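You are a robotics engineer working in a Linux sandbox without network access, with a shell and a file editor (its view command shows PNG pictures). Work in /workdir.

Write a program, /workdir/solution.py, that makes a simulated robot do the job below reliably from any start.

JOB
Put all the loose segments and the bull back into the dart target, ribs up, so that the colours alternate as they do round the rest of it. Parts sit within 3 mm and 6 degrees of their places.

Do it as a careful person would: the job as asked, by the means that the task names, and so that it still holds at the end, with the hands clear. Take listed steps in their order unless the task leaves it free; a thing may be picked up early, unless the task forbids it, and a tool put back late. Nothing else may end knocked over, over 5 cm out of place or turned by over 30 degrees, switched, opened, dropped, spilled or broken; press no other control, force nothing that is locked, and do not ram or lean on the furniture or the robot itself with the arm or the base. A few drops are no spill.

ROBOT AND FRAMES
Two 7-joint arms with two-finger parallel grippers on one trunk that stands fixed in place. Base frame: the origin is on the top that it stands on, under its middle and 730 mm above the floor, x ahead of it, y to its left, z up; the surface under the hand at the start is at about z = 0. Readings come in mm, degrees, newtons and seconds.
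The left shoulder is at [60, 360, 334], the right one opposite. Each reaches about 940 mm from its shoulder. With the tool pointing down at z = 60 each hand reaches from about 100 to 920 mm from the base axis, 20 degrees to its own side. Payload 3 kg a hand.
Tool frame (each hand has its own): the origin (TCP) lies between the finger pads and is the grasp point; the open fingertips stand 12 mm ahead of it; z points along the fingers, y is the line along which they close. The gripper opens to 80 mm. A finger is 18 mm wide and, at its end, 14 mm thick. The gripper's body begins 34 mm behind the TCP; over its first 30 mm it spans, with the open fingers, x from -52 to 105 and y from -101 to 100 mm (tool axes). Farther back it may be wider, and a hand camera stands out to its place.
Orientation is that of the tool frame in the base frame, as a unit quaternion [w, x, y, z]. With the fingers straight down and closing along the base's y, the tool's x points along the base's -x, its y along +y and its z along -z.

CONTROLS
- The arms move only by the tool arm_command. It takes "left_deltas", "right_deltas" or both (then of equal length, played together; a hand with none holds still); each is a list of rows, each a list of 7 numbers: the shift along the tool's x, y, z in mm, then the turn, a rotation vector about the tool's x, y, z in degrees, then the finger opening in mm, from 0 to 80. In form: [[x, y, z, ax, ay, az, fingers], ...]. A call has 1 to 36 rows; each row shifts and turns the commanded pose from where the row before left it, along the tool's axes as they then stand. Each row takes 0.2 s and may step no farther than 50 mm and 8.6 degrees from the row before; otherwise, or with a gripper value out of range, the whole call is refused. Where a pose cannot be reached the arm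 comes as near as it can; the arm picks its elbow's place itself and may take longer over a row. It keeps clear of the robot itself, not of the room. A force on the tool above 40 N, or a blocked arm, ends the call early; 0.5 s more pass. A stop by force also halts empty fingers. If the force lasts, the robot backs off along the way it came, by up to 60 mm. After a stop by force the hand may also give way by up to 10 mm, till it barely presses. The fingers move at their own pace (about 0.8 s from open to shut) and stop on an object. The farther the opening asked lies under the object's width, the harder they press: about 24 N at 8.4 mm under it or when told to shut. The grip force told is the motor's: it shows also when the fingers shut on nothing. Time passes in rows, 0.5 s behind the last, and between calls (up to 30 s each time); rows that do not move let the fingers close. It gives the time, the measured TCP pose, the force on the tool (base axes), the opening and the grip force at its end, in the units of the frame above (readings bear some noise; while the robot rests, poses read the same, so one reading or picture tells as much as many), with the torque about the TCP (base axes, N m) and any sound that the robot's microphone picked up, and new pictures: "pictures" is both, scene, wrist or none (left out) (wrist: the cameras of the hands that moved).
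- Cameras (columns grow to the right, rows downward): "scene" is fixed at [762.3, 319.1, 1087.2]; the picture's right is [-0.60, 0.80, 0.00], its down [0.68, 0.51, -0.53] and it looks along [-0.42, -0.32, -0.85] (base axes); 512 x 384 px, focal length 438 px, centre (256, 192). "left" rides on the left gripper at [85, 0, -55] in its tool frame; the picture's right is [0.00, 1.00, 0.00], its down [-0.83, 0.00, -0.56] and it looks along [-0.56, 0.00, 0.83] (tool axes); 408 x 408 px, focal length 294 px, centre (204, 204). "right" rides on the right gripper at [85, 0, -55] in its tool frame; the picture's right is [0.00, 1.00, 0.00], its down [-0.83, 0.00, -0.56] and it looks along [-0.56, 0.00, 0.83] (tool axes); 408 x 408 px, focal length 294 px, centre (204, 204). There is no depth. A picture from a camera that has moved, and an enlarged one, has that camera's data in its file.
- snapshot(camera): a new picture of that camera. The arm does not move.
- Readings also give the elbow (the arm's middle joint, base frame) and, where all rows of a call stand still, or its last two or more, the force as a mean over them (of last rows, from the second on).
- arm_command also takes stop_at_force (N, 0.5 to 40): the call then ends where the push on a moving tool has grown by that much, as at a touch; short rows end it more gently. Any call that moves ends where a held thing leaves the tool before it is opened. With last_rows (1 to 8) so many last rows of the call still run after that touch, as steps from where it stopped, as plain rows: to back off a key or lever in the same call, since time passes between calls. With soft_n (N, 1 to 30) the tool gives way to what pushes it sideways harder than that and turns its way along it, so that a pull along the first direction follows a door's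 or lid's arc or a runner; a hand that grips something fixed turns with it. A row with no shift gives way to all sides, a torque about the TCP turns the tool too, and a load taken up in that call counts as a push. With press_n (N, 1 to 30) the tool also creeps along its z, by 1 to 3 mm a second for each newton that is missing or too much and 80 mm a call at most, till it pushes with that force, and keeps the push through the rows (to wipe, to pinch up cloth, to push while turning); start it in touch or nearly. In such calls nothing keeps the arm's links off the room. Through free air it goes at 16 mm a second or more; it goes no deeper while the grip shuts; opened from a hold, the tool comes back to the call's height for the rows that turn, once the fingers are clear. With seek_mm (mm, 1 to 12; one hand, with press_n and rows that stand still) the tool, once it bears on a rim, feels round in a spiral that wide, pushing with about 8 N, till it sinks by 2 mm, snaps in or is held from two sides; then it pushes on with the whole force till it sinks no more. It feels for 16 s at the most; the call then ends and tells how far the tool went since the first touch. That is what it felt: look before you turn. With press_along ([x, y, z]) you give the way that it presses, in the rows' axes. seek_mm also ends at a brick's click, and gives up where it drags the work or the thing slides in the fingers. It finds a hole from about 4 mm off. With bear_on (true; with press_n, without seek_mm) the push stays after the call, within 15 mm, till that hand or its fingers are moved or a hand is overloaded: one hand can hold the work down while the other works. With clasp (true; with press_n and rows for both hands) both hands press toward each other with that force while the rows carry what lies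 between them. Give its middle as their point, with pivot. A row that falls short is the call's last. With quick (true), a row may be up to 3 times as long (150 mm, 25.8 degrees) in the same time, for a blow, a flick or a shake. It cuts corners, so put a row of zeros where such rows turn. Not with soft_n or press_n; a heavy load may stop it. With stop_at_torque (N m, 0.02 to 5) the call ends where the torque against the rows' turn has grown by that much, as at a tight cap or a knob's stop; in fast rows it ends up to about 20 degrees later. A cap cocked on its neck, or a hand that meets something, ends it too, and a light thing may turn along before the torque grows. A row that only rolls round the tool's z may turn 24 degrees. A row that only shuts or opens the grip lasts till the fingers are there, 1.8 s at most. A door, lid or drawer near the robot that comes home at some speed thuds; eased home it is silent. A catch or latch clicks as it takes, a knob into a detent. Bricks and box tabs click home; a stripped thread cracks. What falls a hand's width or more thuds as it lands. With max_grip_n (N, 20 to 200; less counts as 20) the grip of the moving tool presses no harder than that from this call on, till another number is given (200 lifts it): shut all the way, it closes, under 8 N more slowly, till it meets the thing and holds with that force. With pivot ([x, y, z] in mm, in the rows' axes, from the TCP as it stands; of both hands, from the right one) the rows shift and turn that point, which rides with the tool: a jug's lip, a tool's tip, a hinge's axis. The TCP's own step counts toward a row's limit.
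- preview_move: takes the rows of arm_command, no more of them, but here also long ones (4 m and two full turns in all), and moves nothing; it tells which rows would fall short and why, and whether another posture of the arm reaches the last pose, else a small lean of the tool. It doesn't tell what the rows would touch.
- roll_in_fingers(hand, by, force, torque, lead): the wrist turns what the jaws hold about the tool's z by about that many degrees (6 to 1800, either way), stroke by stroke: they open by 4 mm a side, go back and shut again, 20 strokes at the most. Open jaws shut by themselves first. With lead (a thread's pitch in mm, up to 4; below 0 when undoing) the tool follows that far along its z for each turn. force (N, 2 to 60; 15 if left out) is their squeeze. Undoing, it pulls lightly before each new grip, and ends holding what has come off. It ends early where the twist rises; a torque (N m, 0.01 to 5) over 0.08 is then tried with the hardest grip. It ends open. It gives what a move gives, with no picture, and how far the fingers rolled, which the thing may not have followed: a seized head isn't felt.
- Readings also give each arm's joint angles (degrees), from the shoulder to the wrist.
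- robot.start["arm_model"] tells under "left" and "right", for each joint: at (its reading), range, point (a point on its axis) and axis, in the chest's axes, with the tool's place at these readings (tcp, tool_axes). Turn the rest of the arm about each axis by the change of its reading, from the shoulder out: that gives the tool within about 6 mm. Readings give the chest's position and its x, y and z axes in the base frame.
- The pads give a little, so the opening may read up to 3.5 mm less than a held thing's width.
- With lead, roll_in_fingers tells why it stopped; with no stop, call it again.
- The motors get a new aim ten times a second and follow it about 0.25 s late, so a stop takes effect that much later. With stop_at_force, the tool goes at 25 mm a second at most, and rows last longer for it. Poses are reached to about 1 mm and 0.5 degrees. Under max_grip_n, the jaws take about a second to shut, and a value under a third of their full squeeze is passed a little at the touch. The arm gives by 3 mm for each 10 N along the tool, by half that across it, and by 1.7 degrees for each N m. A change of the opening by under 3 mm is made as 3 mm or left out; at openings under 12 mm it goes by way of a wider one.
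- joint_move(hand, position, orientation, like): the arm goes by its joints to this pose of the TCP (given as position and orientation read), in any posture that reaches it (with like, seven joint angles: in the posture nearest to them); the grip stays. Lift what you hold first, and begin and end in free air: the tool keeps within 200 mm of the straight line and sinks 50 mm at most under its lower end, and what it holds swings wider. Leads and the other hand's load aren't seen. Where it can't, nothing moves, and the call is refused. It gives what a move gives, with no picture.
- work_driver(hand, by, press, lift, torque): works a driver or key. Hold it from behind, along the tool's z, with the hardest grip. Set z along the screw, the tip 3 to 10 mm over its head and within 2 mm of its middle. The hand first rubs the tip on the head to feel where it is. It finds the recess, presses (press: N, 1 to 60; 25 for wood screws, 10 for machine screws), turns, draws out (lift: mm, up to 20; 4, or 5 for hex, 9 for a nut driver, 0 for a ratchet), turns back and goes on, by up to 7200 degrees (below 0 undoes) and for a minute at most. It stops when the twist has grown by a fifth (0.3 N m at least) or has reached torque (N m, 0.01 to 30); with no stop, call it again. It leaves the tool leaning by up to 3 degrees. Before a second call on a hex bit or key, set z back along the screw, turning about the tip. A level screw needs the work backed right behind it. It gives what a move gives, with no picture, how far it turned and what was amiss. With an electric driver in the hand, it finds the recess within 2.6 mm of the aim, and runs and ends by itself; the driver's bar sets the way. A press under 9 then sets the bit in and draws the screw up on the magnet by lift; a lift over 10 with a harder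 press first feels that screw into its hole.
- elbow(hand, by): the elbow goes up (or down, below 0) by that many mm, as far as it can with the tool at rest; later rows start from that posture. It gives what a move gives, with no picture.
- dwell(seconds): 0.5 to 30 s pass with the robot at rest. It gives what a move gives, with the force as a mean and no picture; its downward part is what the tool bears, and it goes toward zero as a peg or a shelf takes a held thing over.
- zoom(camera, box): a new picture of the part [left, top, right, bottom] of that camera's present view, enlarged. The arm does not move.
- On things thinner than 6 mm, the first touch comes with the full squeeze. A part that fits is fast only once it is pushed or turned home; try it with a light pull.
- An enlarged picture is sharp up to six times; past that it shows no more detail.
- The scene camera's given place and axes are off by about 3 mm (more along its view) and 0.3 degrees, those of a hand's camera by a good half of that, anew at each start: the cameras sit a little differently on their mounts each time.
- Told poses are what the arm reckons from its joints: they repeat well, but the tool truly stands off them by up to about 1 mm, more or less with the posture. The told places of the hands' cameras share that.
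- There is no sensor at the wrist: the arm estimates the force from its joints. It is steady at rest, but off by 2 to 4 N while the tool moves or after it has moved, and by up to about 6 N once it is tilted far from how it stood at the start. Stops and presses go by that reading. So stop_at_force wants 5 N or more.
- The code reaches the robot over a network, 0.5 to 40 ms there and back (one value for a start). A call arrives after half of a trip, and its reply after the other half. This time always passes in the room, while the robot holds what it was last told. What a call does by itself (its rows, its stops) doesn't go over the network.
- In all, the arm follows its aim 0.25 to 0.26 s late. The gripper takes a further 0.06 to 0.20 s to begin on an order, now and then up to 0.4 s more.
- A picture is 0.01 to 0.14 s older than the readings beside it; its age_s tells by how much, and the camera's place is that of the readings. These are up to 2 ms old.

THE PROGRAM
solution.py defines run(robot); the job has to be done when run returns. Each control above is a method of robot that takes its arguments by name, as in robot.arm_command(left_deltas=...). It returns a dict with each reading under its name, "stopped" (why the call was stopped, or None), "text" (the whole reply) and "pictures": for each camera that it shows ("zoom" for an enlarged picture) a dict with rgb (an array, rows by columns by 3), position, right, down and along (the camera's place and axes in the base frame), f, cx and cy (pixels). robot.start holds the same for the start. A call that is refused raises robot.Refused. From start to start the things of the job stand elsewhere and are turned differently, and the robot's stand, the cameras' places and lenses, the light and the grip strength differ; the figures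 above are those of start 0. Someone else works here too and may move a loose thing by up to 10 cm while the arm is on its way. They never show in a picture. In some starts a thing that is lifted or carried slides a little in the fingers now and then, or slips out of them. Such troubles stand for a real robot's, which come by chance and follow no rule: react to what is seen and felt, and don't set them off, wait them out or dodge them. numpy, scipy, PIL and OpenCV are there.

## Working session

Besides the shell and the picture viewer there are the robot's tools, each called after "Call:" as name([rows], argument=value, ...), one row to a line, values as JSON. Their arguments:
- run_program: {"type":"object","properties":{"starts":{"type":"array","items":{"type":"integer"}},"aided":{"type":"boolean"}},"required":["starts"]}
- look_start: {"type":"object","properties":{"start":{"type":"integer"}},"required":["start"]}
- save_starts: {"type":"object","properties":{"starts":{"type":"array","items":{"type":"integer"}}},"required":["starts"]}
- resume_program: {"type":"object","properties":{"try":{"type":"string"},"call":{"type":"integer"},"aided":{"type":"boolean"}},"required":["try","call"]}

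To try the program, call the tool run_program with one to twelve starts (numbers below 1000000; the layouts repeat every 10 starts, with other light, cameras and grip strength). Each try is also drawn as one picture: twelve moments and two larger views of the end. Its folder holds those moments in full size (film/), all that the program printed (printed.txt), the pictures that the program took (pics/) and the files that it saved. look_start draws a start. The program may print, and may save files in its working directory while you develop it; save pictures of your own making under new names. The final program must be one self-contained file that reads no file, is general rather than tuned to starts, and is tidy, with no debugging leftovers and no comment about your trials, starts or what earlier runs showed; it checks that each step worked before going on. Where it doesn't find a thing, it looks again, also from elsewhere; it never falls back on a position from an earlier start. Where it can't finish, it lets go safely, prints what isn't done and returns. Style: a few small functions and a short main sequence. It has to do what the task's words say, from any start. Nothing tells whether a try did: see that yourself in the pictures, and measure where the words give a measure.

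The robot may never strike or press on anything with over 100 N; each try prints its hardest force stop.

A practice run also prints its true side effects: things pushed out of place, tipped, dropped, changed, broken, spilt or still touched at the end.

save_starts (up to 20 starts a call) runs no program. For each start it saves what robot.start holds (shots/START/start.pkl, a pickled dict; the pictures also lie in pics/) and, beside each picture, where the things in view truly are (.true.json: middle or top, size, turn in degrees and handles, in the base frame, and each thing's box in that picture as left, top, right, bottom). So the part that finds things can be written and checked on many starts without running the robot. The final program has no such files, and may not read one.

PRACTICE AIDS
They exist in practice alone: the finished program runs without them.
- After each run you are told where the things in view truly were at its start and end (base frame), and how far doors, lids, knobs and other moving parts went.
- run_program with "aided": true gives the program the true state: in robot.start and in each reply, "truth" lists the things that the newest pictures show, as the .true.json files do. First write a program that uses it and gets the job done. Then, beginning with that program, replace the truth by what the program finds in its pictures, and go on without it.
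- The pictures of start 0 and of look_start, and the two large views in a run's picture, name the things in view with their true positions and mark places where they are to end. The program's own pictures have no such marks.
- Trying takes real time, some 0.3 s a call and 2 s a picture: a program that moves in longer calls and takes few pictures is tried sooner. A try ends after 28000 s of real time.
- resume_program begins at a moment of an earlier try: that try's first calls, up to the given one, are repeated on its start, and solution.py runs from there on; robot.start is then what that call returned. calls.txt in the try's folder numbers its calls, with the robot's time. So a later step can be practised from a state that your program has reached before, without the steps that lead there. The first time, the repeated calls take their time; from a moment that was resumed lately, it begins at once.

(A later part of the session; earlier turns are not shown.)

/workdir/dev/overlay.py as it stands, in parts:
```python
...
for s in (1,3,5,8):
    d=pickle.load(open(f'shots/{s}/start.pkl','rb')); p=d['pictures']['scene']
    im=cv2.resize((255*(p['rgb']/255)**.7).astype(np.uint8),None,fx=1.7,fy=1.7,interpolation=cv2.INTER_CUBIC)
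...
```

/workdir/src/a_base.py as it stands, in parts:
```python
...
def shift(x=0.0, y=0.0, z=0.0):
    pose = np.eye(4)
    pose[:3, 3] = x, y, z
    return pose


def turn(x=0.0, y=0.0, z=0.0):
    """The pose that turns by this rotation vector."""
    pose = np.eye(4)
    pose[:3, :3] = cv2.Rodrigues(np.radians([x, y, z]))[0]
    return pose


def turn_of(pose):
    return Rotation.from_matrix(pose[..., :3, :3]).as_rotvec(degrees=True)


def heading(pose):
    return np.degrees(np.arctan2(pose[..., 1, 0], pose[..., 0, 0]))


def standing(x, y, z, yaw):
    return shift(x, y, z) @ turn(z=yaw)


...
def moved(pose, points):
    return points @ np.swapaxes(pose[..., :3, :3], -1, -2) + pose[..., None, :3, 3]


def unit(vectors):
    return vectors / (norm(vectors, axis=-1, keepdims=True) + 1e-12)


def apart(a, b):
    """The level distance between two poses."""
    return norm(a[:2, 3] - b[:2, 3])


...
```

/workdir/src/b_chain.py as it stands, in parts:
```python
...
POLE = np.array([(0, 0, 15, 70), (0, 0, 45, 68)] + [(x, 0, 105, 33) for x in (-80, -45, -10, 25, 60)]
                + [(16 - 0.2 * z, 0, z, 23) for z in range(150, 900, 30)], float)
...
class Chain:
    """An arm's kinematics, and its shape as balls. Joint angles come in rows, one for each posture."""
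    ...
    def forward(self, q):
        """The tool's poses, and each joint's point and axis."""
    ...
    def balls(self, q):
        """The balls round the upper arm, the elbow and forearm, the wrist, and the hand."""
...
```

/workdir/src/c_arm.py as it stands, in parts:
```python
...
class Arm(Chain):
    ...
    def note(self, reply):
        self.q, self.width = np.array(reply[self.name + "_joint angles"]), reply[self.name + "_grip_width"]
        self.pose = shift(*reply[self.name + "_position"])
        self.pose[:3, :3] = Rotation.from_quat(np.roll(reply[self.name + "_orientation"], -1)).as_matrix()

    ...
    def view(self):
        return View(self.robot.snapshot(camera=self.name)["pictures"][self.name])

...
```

View /workdir/pics/a.png

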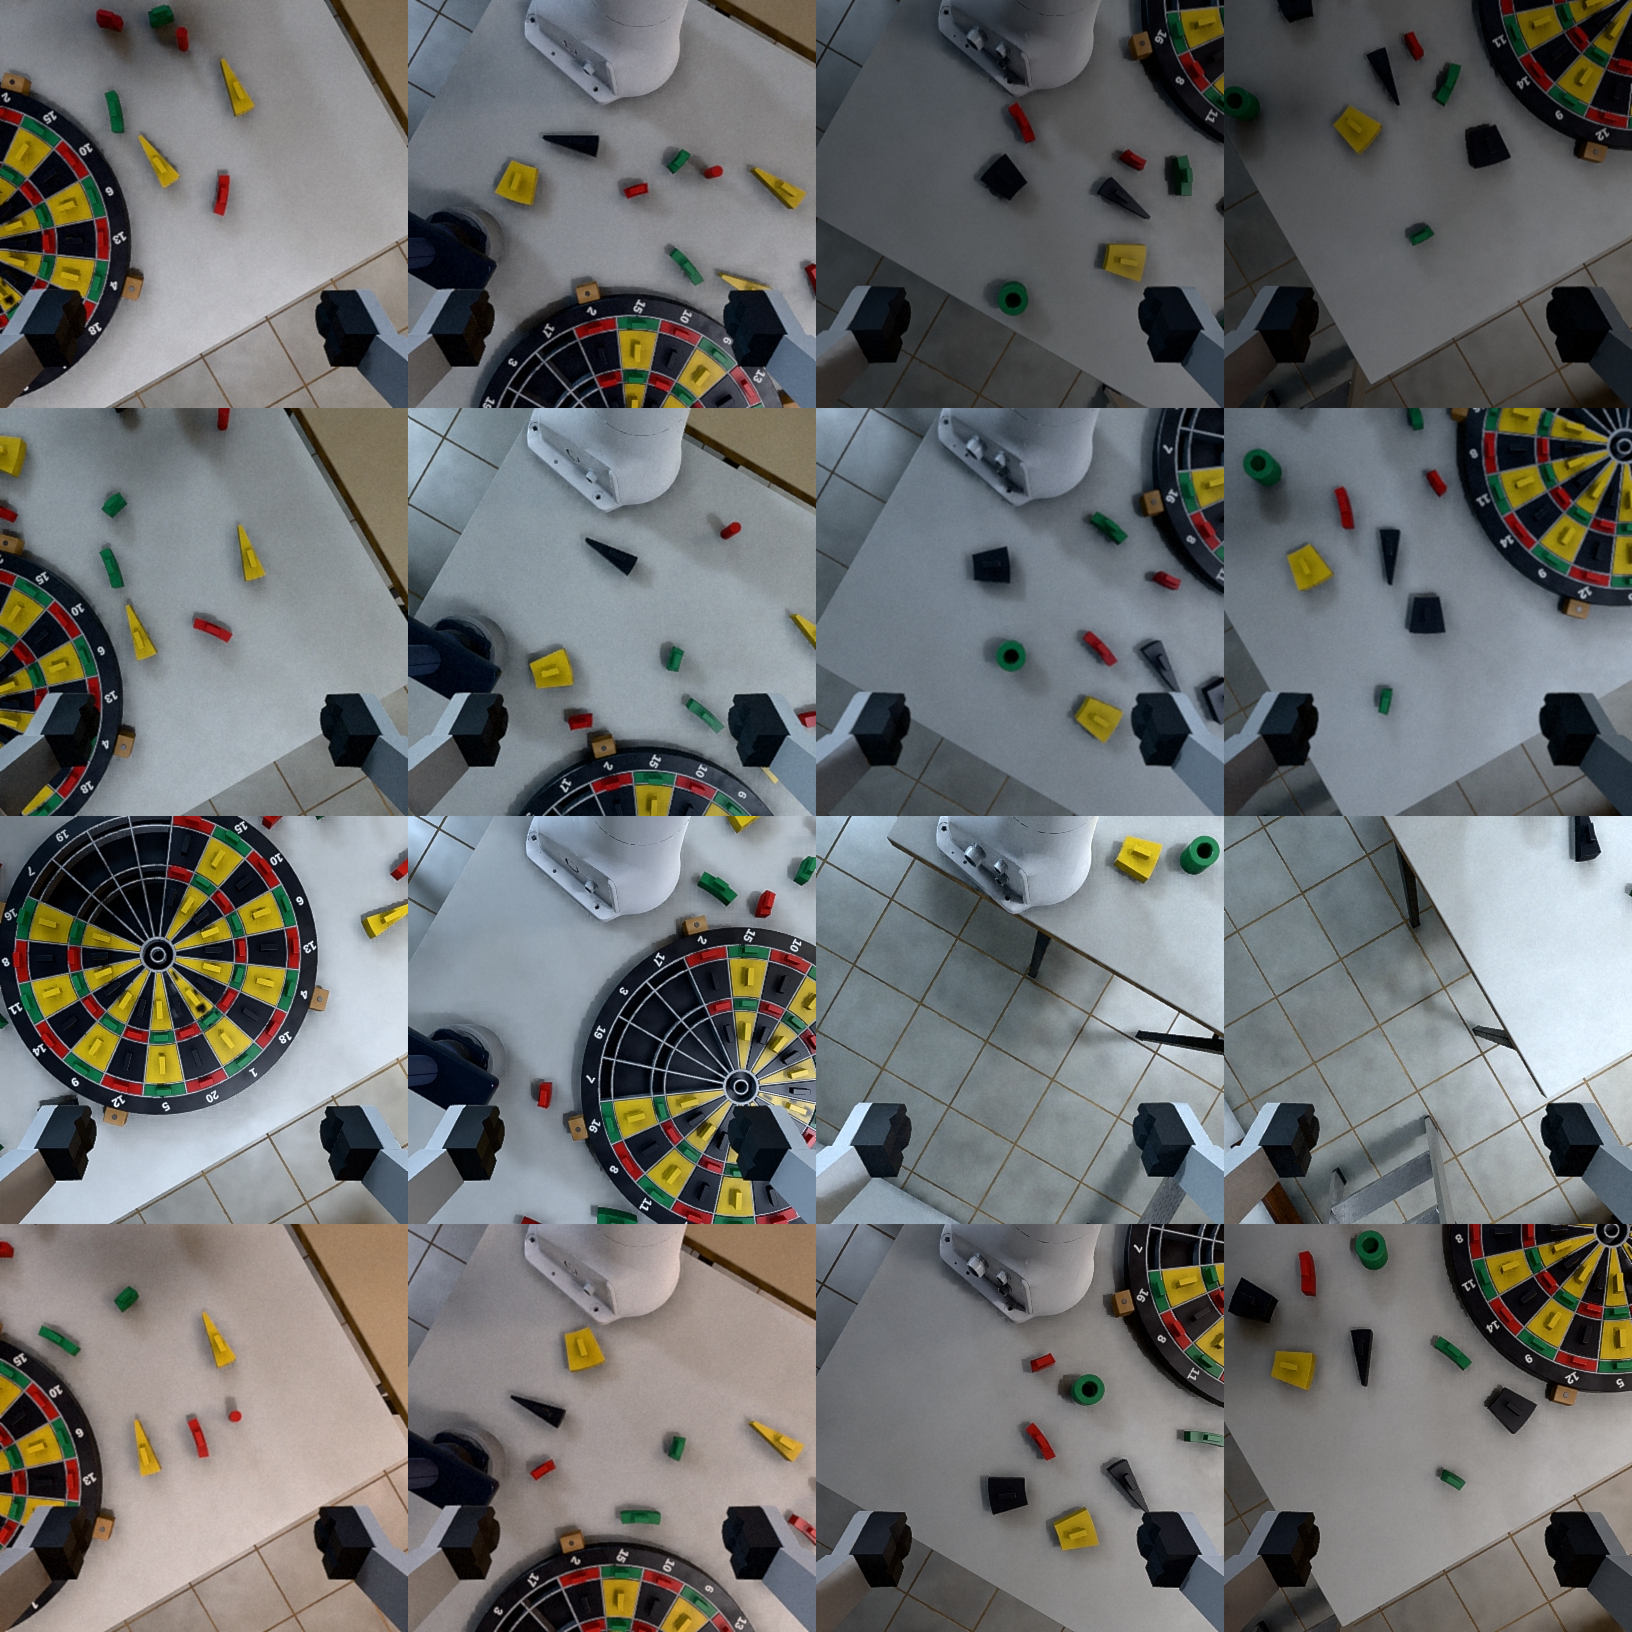

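```bash
cd /workdir; cat > src/d_shapes.py <<'EOF'
# ---------------------------------------------------------------- the board and its parts

SECTOR = 18
RIM, WALL_TOP, CELL_FLOOR, BODY, RIB_TOP = 224, 22, 8, 16, 26
ROUND_WALLS = ((9.5, 1.05), (23.1, 1.6), (106, 1), (124, 1), (179, 1), (197, 1))     # radius, half the thickness


def arc(radius, first, last, count):
    angles = np.radians(np.linspace(first, last, count))
    return radius * np.c_[np.cos(angles), np.sin(angles)]


def box(x, y):
    return np.array([(x, -y), (x, y), (-x, y), (-x, -y)], float) / 2


def at_height(outline, z):
    return np.c_[outline, np.full(len(outline), z)]


def subdivided(outline, step=2.0):
    return np.vstack([np.linspace(a, b, int(norm(b - a) / step) + 1, endpoint=False)
                      for a, b in zip(outline, np.roll(outline, -1, 0))])


class Shape:
    """A kind of part, made of upright prisms. Its origin lies under the middle of the rib, and x points outward."""

    def __init__(self, name, prisms, seat=0.0, grips=()):
        self.name, self.seat, self.round = name, seat, not seat
        self.grips = grips or range(0, 360, 30)    # the tool's yaws at which the fingers fit between the ribs
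        self.prisms = [(subdivided(outline), low, high) for outline, low, high in prisms]
        self.corners = [np.vstack([at_height(outline, low), at_height(outline, high)]) for outline, low, high in prisms]
        self.handle, self.height = prisms[-1][0], prisms[-1][2]
        self.middle = (np.vstack(self.corners).min(0) + np.vstack(self.corners).max(0)) / 2

    def span(self, yaw):
        """How wide the rib is in this direction."""
        return np.ptp(self.handle @ arc(1, yaw, yaw, 1)[0])

    def edges(self, view, pose):
        """Points on the edges that the camera sees, the directions of these, and which points lie on the outline."""
        eye, found = moved(inv(pose), view.eye[None])[0], []
        for index, (outline, low, high) in enumerate(self.prisms):
            along = at_height(unit(np.roll(outline, -1, 0) - outline), 0)
            middles = (outline + np.roll(outline, -1, 0)) / 2
            facing = np.cross(eye - at_height(middles, 0), along)[:, 2] > 0
            sets = [(at_height(middles, z)[facing | seen], along[facing | seen], (facing != seen)[facing | seen])
                    for z, seen in ((low, eye[2] < low), (high, eye[2] > high))[index:]]
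            limb = facing != np.roll(facing, 1)
            upright = limb | facing & ((along * np.roll(along, 1, 0)).sum(1) < 0.8)
            sets += [(at_height(outline[upright], z), np.tile([0, 0, 1.0], (upright.sum(), 1)), limb[upright])
                     for z in np.arange(low + 2, high - 1, 2)]
            points, directions, outer = (np.concatenate(column) for column in zip(*sets))
            covered = np.zeros(len(points), bool)
            if len(self.prisms) > 1:
                covered = view.within(moved(pose, points), moved(pose, self.corners[1 - index]))
            hidden = covered & ((eye[2] > BODY) == (index == 0))
            found.append((points[~hidden], directions[~hidden], (outer & ~covered)[~hidden]))
        return [np.concatenate(column) for column in zip(*found)]


def segment(name, inner, outer, seat, rib, grips):
    outside, inside = (SECTOR / 2 - np.degrees(np.arcsin(1.55 / radius)) for radius in (outer, inner))
    body = np.vstack([arc(outer, -outside, outside, 7), arc(inner, inside, -inside, 5)]) - [seat, 0]
    return Shape(name, [(body, 0, BODY), (box(*rib), BODY, RIB_TOP)], seat, grips)


def cylinder(name, radius, height):
    return Shape(name, [(arc(radius, 0, 345, 24), 0, height)])


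NARROW = segment("narrow segment", 25.3, 104.5, 76.5, (24, 8), (90, 270))
SHORT = segment("short ring segment", 107.5, 122.5, 115, (8, 20), (90, 270))
WIDE = segment("wide segment", 125.5, 177.5, 151.5, (24, 8), (0, 90, 180, 270))
LONG = segment("long ring segment", 180.5, 195.5, 188, (8, 20), (0, 90, 180, 270))
RING, PLUG, BLOCK = cylinder("bull ring", 20.9, 26), cylinder("bull plug", 7.8, 36), cylinder("block", 17, 22)
SHAPES = {"yellow": (NARROW, WIDE), "black": (NARROW, WIDE), "green": (SHORT, LONG, RING), "red": (SHORT, LONG, PLUG)}


def wall_edges():
    """Points on both edges of the walls' tops, and directions that have the wall on their left."""
    points, directions = [], []
    for side in (1, -1):
        for radius, half in ROUND_WALLS:
            outward = at_height(arc(1, -5.5, 5.5, 1 + int(radius / 28)), 0)
            points.append(outward * (radius + side * half))
            directions.append(side * np.cross([0, 0, 1], outward))
        radii = np.r_[34:102:7, 112, 118, 130:176:7, 185, 191]
        points.append(moved(turn(z=SECTOR / 2), np.c_[radii, np.full(len(radii), -side), 0 * radii]))
        directions.append(np.tile(side * turn(z=SECTOR / 2)[:3, 0], (len(radii), 1)))
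    turns = np.array([turn(z=angle) for angle in range(0, 360, SECTOR)])
    return (moved(turns, np.vstack(points)).reshape(-1, 3) + [0, 0, WALL_TOP],
            moved(turns, np.vstack(directions)).reshape(-1, 3))


WALLS = wall_edges()


@dataclass(eq=False)
class Thing:
    """A part or a block where it was last seen, or a cell and the part that belongs in it."""
    shape: Shape
    colour: str
    pose: np.ndarray
    score: float = 0.0
    failed: list = field(default_factory=list)

    def __str__(self):
        return f"{self.colour} {self.shape.name} at {self.pose[0, 3]:.0f}, {self.pose[1, 3]:.0f}"

    def like(self, other):
        return self.shape is other.shape and self.colour == other.colour


EOF
cat > src/e_vision.py <<'EOF'
# ---------------------------------------------------------------- seeing

STEPS = np.array([shift(*step) for step in 0.1 * np.eye(3)] + [turn(*step) for step in 0.1 * np.eye(3)])


def sample(image, pixels):
    return cv2.remap(image, pixels.astype(np.float32), None, cv2.INTER_CUBIC)


def slopes(image):
    smooth = cv2.GaussianBlur(np.sqrt(image + 4), (0, 0), 0.6)
    return [np.gradient(smooth, axis=axis) for axis in (1, 0)]


class View:
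    """A picture with its camera. `free` marks the pixels that the robot doesn't cover."""

    def __init__(self, picture):
        self.eye, self.f = np.array(picture["position"]), picture["f"]
        self.axes = Rotation.from_matrix([picture["right"], picture["down"], picture["along"]]).as_matrix()
        self.centre = np.array([picture["cx"], picture["cy"]]) - 0.5
        rgb = picture["rgb"].astype(np.float32)
        grey = (rgb.max(2) < 1.6 * rgb.min(2)) & (rgb.sum(2) >= np.median(rgb.sum(2)))
        white = np.median(rgb[grey], 0) + 1 if grey.any() else np.ones(3, np.float32)
        self.rgb = rgb * (white.mean() / white)
        self.free = np.ones(rgb.shape[:2], np.uint8)
        self.slopes, self.wall_slopes = slopes(self.rgb), slopes(self.rgb.min(2))
        self.tints = self.find_tints()

    def find_tints(self):
        """How much each pixel looks like each colour: about 1 on such a part, 0 on the table."""
        smooth = cv2.GaussianBlur(self.rgb, (0, 0), 0.7)
        red, green, blue = np.moveaxis(smooth / (smooth.sum(2, keepdims=True) + 20), 2, 0)
        tints = {"red": (red - green - 1.5 * abs(green - blue)) / 0.3, "green": np.minimum(green - red, green - blue + 0.1) / 0.2,
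                 "yellow": (np.minimum(red, green) - blue - 0.1) / 0.2,
                 "wood": np.minimum(np.minimum(red - green, green - blue), 0.3 - abs(green - blue)) / 0.1}
        tints = {colour: np.clip(tint, 0, 1) for colour, tint in tints.items()}
        light = smooth.max(2) + 5
        size = int(np.clip(90 * self.f / self.eye[2], 31, 201))
        dark = np.log(cv2.morphologyEx(light, cv2.MORPH_CLOSE, np.ones((size, size))) / light)
        coloured = cv2.dilate(np.max([tints[colour] for colour in ("red", "green", "yellow")], 0), np.ones((3, 3)))
        return tints | {"black": np.clip(dark, 0, 1) * np.clip(1 - 2 * coloured, 0, 1)}

    def depth(self, points):
        return (points - self.eye) @ self.axes[2]

    def project(self, points):
        local = (points - self.eye) @ self.axes.T
        return self.centre + self.f * local[..., :2] / np.maximum(local[..., 2:], 1)

    def ground(self, pixel, z):
        """The point at height z that a pixel shows."""
        ray = np.r_[(pixel - self.centre) / self.f, 1] @ self.axes
        return self.eye + ray * (z - self.eye[2]) / min(ray[2], -1e-3)

    def paint(self, image, points, value, corner=(0, 0), grow=0):
        """Fills the part of an image that the hull of these points covers."""
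        hull = cv2.convexHull(np.clip(16 * (self.project(points) - corner), -1e5, 1e5).astype(np.int32))
        cv2.fillConvexPoly(image, hull, value, shift=4)
        if grow:
            cv2.polylines(image, [hull], True, value, 2 * grow, shift=4)
        return image

    def lookup(self, mask, points):
        pixels = self.project(points).astype(np.float32).reshape(1, -1, 2)
        return cv2.remap(mask, pixels, None, cv2.INTER_NEAREST).reshape(points.shape[:-1])

    def within(self, points, hull):
        return self.lookup(self.paint(np.zeros_like(self.free), hull, 1, grow=1), points) > 0

    def hide_fingers(self, tool, width):
        for side in (-1, 1):
            for rings in (((13, 11, -1.5, 16), (-11, 11, -1.5, 17)), ((-8, 12, 4, 18), (-45, 14, 12, 34))):
                corners = [(x, side * (width / 2 + y), z) for z, half, *ys in rings for x in (-half, half) for y in ys]
                self.paint(self.free, moved(tool, np.array(corners)), 0, grow=3)

    def hide_balls(self, balls):
        for ball, depth in zip(balls, self.depth(balls[:, :3])):
            if depth > ball[3] + 30:
                rim = arc(ball[3], 0, 330, 12) @ np.linalg.svd((ball[:3] - self.eye)[None])[2][1:]
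                self.paint(self.free, ball[:3] + rim, 0)


def fit(view, edges, pose, spread, reach, walls=False):
    """Moves a model till its edges lie on those in the picture. Gives its pose and the share of its outline found.

    spread says how far the pose may be off along and about each of its axes, and reach how far to look, in mm.
    """
    first, prior, score = pose, np.diag(1 / np.square(spread)), 0.0
    scale = view.f / max(view.depth(pose[:3, 3]), 100)
    for span in np.geomspace(max(reach * scale, 2), 1.5, 7):
        points, directions, outer = edges(view, pose)
        pixels = view.project(moved(pose, points))
        along = view.project(moved(pose, points + directions)) - pixels
        seen = (view.lookup(view.free, moved(pose, points)) > 0) & (norm(along, axis=1) > 0.2 * scale)
        if (seen & outer).sum() < 10:
            return pose, 0.0
        points, outer, pixels, across = points[seen], outer[seen], pixels[seen], unit(along[seen]) @ [[0, -1], [1, 0]]
        offsets = np.linspace(-span, span, 31)
        lines = pixels[:, None] + offsets[:, None] * across[:, None]
        du, dv = (np.atleast_3d(sample(image, lines)) for image in (view.wall_slopes if walls else view.slopes))
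        change = du * across[:, :1, None] + dv * across[:, 1:, None]
        strength = np.clip(change[..., 0], 0, None) if walls else norm(change, axis=2)
        best = (strength * np.exp(-0.3 * (offsets / span) ** 2)).argmax(1)
        peak = strength[np.arange(len(best)), best]
        weight = np.clip(peak / 0.5, 0, 1) ** 2 * (best > 0) * (best < 30) * np.where(outer, 1, 0.4)
        rates = ((view.project(moved(pose @ STEPS, points)) - pixels) * across).sum(2).T / 0.1
        drift, step = inv(first) @ pose, np.zeros(6)
        for _ in range(6):
            close = 1 / (1 + ((offsets[best] - rates @ step) / max(span / 3, 0.6)) ** 2)
            weighted = rates.T * weight * close
            step = np.linalg.solve(weighted @ rates + prior,
                                   weighted @ offsets[best] - prior @ np.r_[drift[:3, 3], turn_of(drift)])
        pose, score = pose @ shift(*step[:3]) @ turn(*step[3:]), (weight * close)[outer].mean()
    return pose, score


def rough_board(view):
    """The pose of the board, with x along a yellow sector, from the ten-fold pattern of its colours."""
    step = 3.0
    x, y = np.meshgrid(np.arange(-100, 900, step), np.arange(-900, 900, step), indexing="ij")
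    pixels = view.project(np.stack([x, y, np.full_like(x, WALL_TOP)], -1))
    u, v = np.meshgrid(*[np.arange(-66, 67) * step] * 2, indexing="ij")
    radius, wave = np.hypot(u, v), np.exp(10j * np.arctan2(v, u))
    single = (abs(radius - 70) < 34) | (abs(radius - WIDE.seat) < 26)
    ring = (abs(radius - SHORT.seat) < 8) | (abs(radius - LONG.seat) < 8)
    match = (fftconvolve(sample(view.tints["yellow"], pixels), wave * single, "same")
             + fftconvolve(sample(view.tints["green"] - view.tints["red"], pixels), wave * ring, "same"))
    best = np.unravel_index(abs(match).argmax(), match.shape)
    return standing(x[best], y[best], 0, np.angle(match[best], deg=True) / 10), abs(match[best])


def fit_board(view, pose, reach):
    edges = (*WALLS, np.ones(len(WALLS[0]), bool))
    return fit(view, lambda *_: edges, pose, (5, 5, 3, 0.3, 0.3, 2), reach, walls=True)


def best_match(view, colour, shape, poses, reach):
    """Of these poses the one whose silhouette matches the colour best, shifted by up to `reach`, and how well."""
    middles = moved(poses, shape.middle[None])[:, 0]
    scale = view.f / view.depth(middles[0])
    shrink, slack = min(1, 1 / scale), int(reach * scale) + 1
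    half = int((norm(shape.corners[0] - shape.middle, axis=1).max() + 9) * scale)
    corner = np.round(view.project(middles[0])) - half
    window = np.stack(np.meshgrid(*[np.arange(-slack, 2 * half + slack)] * 2), -1) + corner

    def outlines(image):
        image = cv2.resize(image.astype(np.float32), None, fx=shrink, fy=shrink, interpolation=cv2.INTER_AREA)
        return cv2.GaussianBlur(image, (0, 0), 1) - 0.9 * cv2.GaussianBlur(image, (0, 0), 4)

    free = sample(view.free, window)
    patch, best = outlines(sample(view.tints[colour], window) * free), (-1.0, poses[0])
    for pose, middle in zip(poses, middles):
        silhouette = np.zeros((2 * half, 2 * half), np.uint8)
        for corners in shape.corners:
            view.paint(silhouette, moved(pose, corners), 1, corner)
        silhouette *= free[slack:-slack, slack:-slack]
        _, score, _, at = cv2.minMaxLoc(cv2.matchTemplate(patch, outlines(silhouette), cv2.TM_CCORR_NORMED))
        if score > best[0] and silhouette.any():
            found = view.ground(view.project(middle) + np.array(at) / shrink - slack, middle[2])
            best = score, shift(*found - middle) @ pose
    return best


def identify(view, colour, pixel):
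    """The part on the table that explains the blob at this pixel best."""
    guesses = []
    for shape in SHAPES[colour]:
        x, y, _ = view.ground(pixel, shape.middle[2])
        poses = np.array([standing(x, y, 0, yaw) @ shift(*-shape.middle[:2]) for yaw in range(0, 360, 360 if shape.round else 10)])
        guesses.append((*best_match(view, colour, shape, poses, 12), shape))
    match, pose, shape = max(guesses, key=lambda guess: guess[0])
    flips = [pose, pose @ turn(z=180)] if shape in (SHORT, LONG) else [pose]
    pose, found = max((fit(view, shape.edges, flip, (4, 4, 1, 0.3, 0.3, 8), 3) for flip in flips), key=lambda f: f[1])
    return Thing(shape, colour, pose, match * found, [match, found])


def blobs(view, colour, mask, z):
    """The middles of the patches of a colour that are about as large as a part."""
    patches = cv2.morphologyEx(((view.tints[colour] > 0.55) & mask).astype(np.uint8), cv2.MORPH_OPEN, np.ones((3, 3)))
    _, _, stats, middles = cv2.connectedComponentsWithStats(patches)
    for area, middle in zip(stats[1:, cv2.CC_STAT_AREA], middles[1:]):
        depth = view.depth(view.ground(middle, z))
        if depth < 800 and 100 < area * (depth / view.f) ** 2 < 6000:
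            yield middle


def things_on_table(view, board):
    """The loose parts that a view shows whole, and the blocks round the board."""
    free = view.free.copy()
    view.paint(view.free, moved(board, np.vstack([at_height(arc(RIM, 0, 355, 72), z) for z in (0, WALL_TOP)])), 0, grow=2)
    things = [Thing(BLOCK, "wood", shift(*view.ground(pixel, 18)[:2]), 1) for pixel in blobs(view, "wood", view.free > 0, 18)]
    things = [block for block in things if apart(block.pose, board) < RIM + 25]
    for colour in SHAPES:
        for pixel in blobs(view, colour, view.free > 0, 13):
            part = identify(view, colour, pixel)
            if view.lookup(free, moved(part.pose, np.vstack(part.shape.corners))).mean() > 0.9:
                things.append(part)
    view.free = free
    return things


EOF
cat > dev/common.py <<'EOF'
import pickle,json,glob,time,sys,os
exec(''.join(open(f).read() for f in sorted(glob.glob('src/*.py'))))
np.set_printoptions(precision=2,suppress=True,linewidth=200)
def truth(L):
    out={}
    for s in (L%10,L%10+10):
        for f in glob.glob(f'shots/{s}/pics/*.true.json'):
            for t in json.load(open(f))['things']: out[tuple(np.round(np.array(t['centre'][:2])/8))]=t
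    return list(out.values())
def draw(view,items,scale=1):
    im=cv2.resize(np.clip(view.rgb*(150/max(60,np.percentile(view.rgb,85))),0,255).astype(np.uint8),None,fx=scale,fy=scale,interpolation=cv2.INTER_CUBIC)
    for pts,col in items:
        for u in view.project(pts[view.lookup(view.free,pts)>0]): cv2.circle(im,tuple(np.round((u+.5)*scale-.5).astype(int).tolist()),0 if scale<2 else 1,col,-1)
    return im
def sheet(ims,n,name='pics/a.png'):
    ims=list(ims)
    while len(ims)%n: ims.append(ims[0]*0)
    cv2.imwrite(name,np.vstack([np.hstack(ims[i:i+n]) for i in range(0,len(ims),n)])[...,::-1])
EOF
cat > dev/survey.py <<'EOF'
exec(open('dev/common.py').read())
good=[];bad=[]
for s in map(int,sys.argv[1:]):
    P=pickle.load(open(f'runs/011_start{s}/survey.pkl','rb')); d=pickle.load(open(f'shots/{s}/start.pkl','rb'))
    ch={h:Chain(d,h) for h in('left','right')}; T=truth(s); t0=time.time()
    B,m=rough_board(View(P.pop('scene')[0])); views={}
    for k,(p,ql,qr) in P.items():
        v=View(p); h='left' if k[1]>0 else 'right'; v.hide_fingers(ch[h].forward(ql if h=='left' else qr)[0][0],80)
        v.hide_balls(np.vstack([ch['left'].foot,ch['right'].foot,POLE])); views[k]=v
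    v=views[460,170 if B[1,3]>0 else -170]; B1,m1=rough_board(v); B2,sc=fit_board(v,B1,4)
    print(s,B[:2,3],round(m),B1[:2,3],round(m1),B2[:3,3],turn_of(B2),round(sc,2)); ims=[]; seen={}; extra=[]
    for k,v in views.items():
        th=things_on_table(v,B2)
        for t in th:
            c=moved(t.pose,t.shape.middle[None])[0]; g=min(T,key=lambda g:norm(c[:2]-g['centre'][:2])); e=norm(c[:2]-g['centre'][:2])
            if t.shape is BLOCK: extra.append('B%d/%d'%(heading(turn(z=np.degrees(np.arctan2(*(c-B2[:3,3])[1::-1])))),apart(t.pose,B2)))
            elif e<12 and g['name']==t.shape.name:
                dy=(heading(t.pose)-g['yaw']-90+180)%360-180; seen.setdefault(id(g),[]).append((t.score,e,0 if t.shape.round else dy,t.colour,*t.failed))
            else: extra.append('%s %s %.2f %.2f%s'%(t.colour,t.shape.name.split()[-1 if t.shape.round else 0],*t.failed,'!!' if e<12 else '')) if t.score>.15 else None
        ims.append(draw(v,[(moved(t.pose,t.shape.edges(v,t.pose)[0]),(255,0,255)) for t in th]))
    b=[max(x) for x in seen.values()]
    print('  found',len(b),'min score %.2f'%min(x[0] for x in b),'max e %.1f'%max(x[1] for x in b),'yaw errs',sorted(int(abs(x[2])) for x in b)[-3:],'worst',np.array(min(min(x) for x in seen.values())[4:]),'%.1fs'%(time.time()-t0))
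    print('  ',sorted(set(x for x in extra if x[0]=='B'))[:0],[x for x in extra if x[0]!='B'],[ (g['name'],g['centre']) for g in T if id(g) not in seen and min(norm(np.subtract(g['centre'],h['centre'])) if id(h) in seen else 99 for h in T)>5],len([x for x in extra if x[0]=='B']))
sheet(ims,4)
EOF
python3 dev/survey.py 10 12 13 14 15 16 17 18 19 11
```

```text
10 [ 398. -201.] 1831 [ 398. -192.] 3582 [ 397.85 -192.21   -0.73] [-0.03  0.21  8.98] 0.56
  found 16 min score 0.29 max e 8.1 yaw errs [1, 95, 100] worst [0.63 0.37] 7.1s
   [] ['yellow narrow 0.45 0.50', 'yellow wide 0.64 0.41', 'black narrow 0.45 0.40', 'black narrow 0.62 0.42', 'black narrow 0.58 0.39', 'black narrow 0.51 0.50', 'black narrow 0.53 0.49', 'black narrow 0.61 0.42', 'black narrow 0.45 0.46', 'red plug 0.90 0.81', 'yellow narrow 0.38 0.41', 'red plug 0.94 0.88', 'yellow narrow 0.39 0.41', 'red plug 0.95 0.88', 'green ring 0.82 0.82', 'black narrow 0.46 0.35', 'black narrow 0.68 0.50', 'black narrow 0.50 0.44', 'green short 0.68 0.70', 'red plug 0.94 0.61!!'] [] 11
12 [ 392. -183.] 3438 [ 401. -192.] 3678 [ 400.89 -191.72   -2.3 ] [-0.13 -0.08  9.1 ] 0.67
  found 16 min score 0.40 max e 7.6 yaw errs [0, 1, 100] worst [0.69 0.57] 7.6s
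   [] ['yellow wide 0.52 0.32', 'black narrow 0.47 0.39', 'black narrow 0.57 0.43', 'black narrow 0.42 0.37', 'black wide 0.50 0.41!!', 'black narrow 0.49 0.45', 'red plug 0.92 0.77', 'yellow narrow 0.40 0.38', 'black narrow 0.53 0.41', 'green short 0.59 0.71', 'green short 0.70 0.78', 'green ring 0.91 0.93', 'black narrow 0.62 0.41', 'black narrow 0.44 0.45', 'green short 0.80 0.75!!'] [] 11
13 [ 359. -141.] 3462 [ 347. -138.] 3701 [ 347.74 -138.67   -2.92] [-0.05  0.09  8.99] 0.67
  found 17 min score 0.40 max e 4.1 yaw errs [0, 0, 3] worst [0.59 0.48] 6.8s
   [] ['black narrow 0.57 0.35', 'black narrow 0.49 0.38', 'black narrow 0.54 0.48', 'black wide 0.51 0.44', 'red plug 0.82 0.74', 'black narrow 0.40 0.39', 'red short 0.77 0.76', 'black narrow 0.68 0.39'] [] 9
14 [ 392. -183.] 3383 [ 401. -189.] 3595 [ 399.73 -188.69    0.04] [0.12 0.12 9.04] 0.48
  found 16 min score 0.33 max e 8.8 yaw errs [2, 4, 98] worst [0.7  0.48] 5.5s
   [] ['yellow narrow 0.41 0.45', 'yellow wide 0.50 0.35', 'red plug 0.89 0.56', 'yellow wide 0.66 0.55', 'black narrow 0.47 0.56', 'black narrow 0.59 0.40', 'black narrow 0.42 0.46', 'black narrow 0.44 0.46', 'yellow narrow 0.62 0.50', 'yellow narrow 0.40 0.40', 'green short 0.84 0.90!!', 'red plug 0.93 0.67', 'green ring 0.84 0.65', 'green short 0.74 0.44', 'green ring 0.92 0.65', 'black narrow 0.46 0.48', 'black narrow 0.46 0.39'] [] 11
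15 [347. 156.] 3266 [350. 159.] 3699 [351.13 160.13   1.43] [-0.06  0.1   8.95] 0.71
  found 16 min score 0.34 max e 4.3 yaw errs [1, 2, 3] worst [0.61 0.55] 5.9s
   [] ['red plug 0.94 0.90', 'black narrow 0.46 0.38', 'black narrow 0.54 0.47', 'red plug 0.92 0.75', 'black narrow 0.54 0.40', 'black narrow 0.44 0.50', 'black narrow 0.43 0.42', 'green ring 0.82 0.76', 'black narrow 0.48 0.46', 'black narrow 0.38 0.42', 'black narrow 0.44 0.51', 'black narrow 0.42 0.51', 'black narrow 0.51 0.37', 'black narrow 0.61 0.49', 'green ring 0.93 0.83', 'black narrow 0.46 0.36', 'black narrow 0.56 0.41', 'green ring 0.85 0.91'] [] 9
16 [ 389. -186.] 3566 [ 401. -192.] 3705 [ 400.94 -190.72   -2.16] [-0.04  0.08  8.99] 0.77
  found 16 min score 0.38 max e 2.4 yaw errs [1, 1, 1] worst [0.72 0.45] 7.9s
   [] ['yellow wide 0.49 0.40', 'black narrow 0.49 0.39', 'black narrow 0.61 0.38', 'black narrow 0.41 0.44', 'red plug 0.92 0.67!!', 'red plug 0.90 0.52', 'yellow narrow 0.39 0.41', 'green short 0.75 0.85!!', 'red plug 0.93 0.64', 'black narrow 0.48 0.38', 'black narrow 0.50 0.35', 'black narrow 0.58 0.44', 'red plug 0.93 0.75'] [] 12
17 [ 350. -195.] 3121 [ 350. -189.] 3693 [ 350.03 -188.53    1.42] [0.17 0.01 9.03] 0.72
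  found 16 min score 0.48 max e 4.0 yaw errs [1, 1, 2] worst [0.71 0.49] 5.4s
   [] ['black narrow 0.61 0.38', 'black narrow 0.58 0.42', 'yellow narrow 0.64 0.43', 'black narrow 0.50 0.52', 'black narrow 0.51 0.44', 'red plug 0.93 0.68', 'black narrow 0.62 0.44', 'black narrow 0.49 0.38', 'black narrow 0.69 0.29', 'black wide 0.60 0.43', 'green ring 0.82 0.94', 'green short 0.54 0.75', 'green ring 0.93 0.79', 'black narrow 0.58 0.45', 'black narrow 0.65 0.45', 'black narrow 0.78 0.59'] [] 9
18 [401. -81.] 2500 [398. -90.] 3398 [398.9  -91.17   2.07] [-0.01  0.09  8.93] 0.85
  found 16 min score 0.50 max e 4.1 yaw errs [0, 2, 2] worst [0.56 0.47] 5.6s
   [] ['black narrow 0.53 0.44', 'black narrow 0.57 0.48', 'black narrow 0.60 0.47', 'green short 0.63 0.51', 'red plug 0.90 0.87', 'black narrow 0.52 0.46', 'black narrow 0.67 0.24', 'green ring 0.88 0.76', 'black narrow 0.44 0.42', 'black narrow 0.56 0.51', 'black narrow 0.59 0.43', 'black narrow 0.72 0.61'] [] 9
19 [ 395. -195.] 3452 [ 398. -192.] 3712 [ 398.9  -192.01    1.15] [-0.2   0.    8.91] 0.75
  found 16 min score 0.46 max e 8.4 yaw errs [0, 1, 81] worst [0.59 0.57] 7.0s
   [] ['yellow wide 0.45 0.43', 'black wide 0.62 0.48!!', 'black narrow 0.53 0.39', 'black narrow 0.46 0.39', 'black wide 0.43 0.35', 'red plug 0.92 0.91', 'yellow narrow 0.40 0.40', 'black narrow 0.43 0.46', 'red short 0.74 0.78!!', 'black narrow 0.52 0.40', 'green ring 0.82 0.85', 'black narrow 0.63 0.43', 'black narrow 0.68 0.55', 'black narrow 0.55 0.48', 'red plug 0.92 0.66!!'] [] 11
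11 [ 338. -132.] 2944 [ 347. -138.] 3704 [ 347.51 -137.63    2.77] [0.03 0.18 8.97] 0.62
  found 17 min score 0.53 max e 4.8 yaw errs [1, 1, 3] worst [0.76 0.57] 5.6s
   [] ['black narrow 0.41 0.43', 'red plug 0.88 0.62', 'black narrow 0.47 0.48', 'black narrow 0.50 0.47', 'black narrow 0.51 0.45', 'black narrow 0.52 0.47', 'red short 0.60 0.41', 'red plug 0.98 0.71', 'red plug 0.95 0.74', 'black narrow 0.34 0.45!!', 'black narrow 0.68 0.47'] [] 8
```

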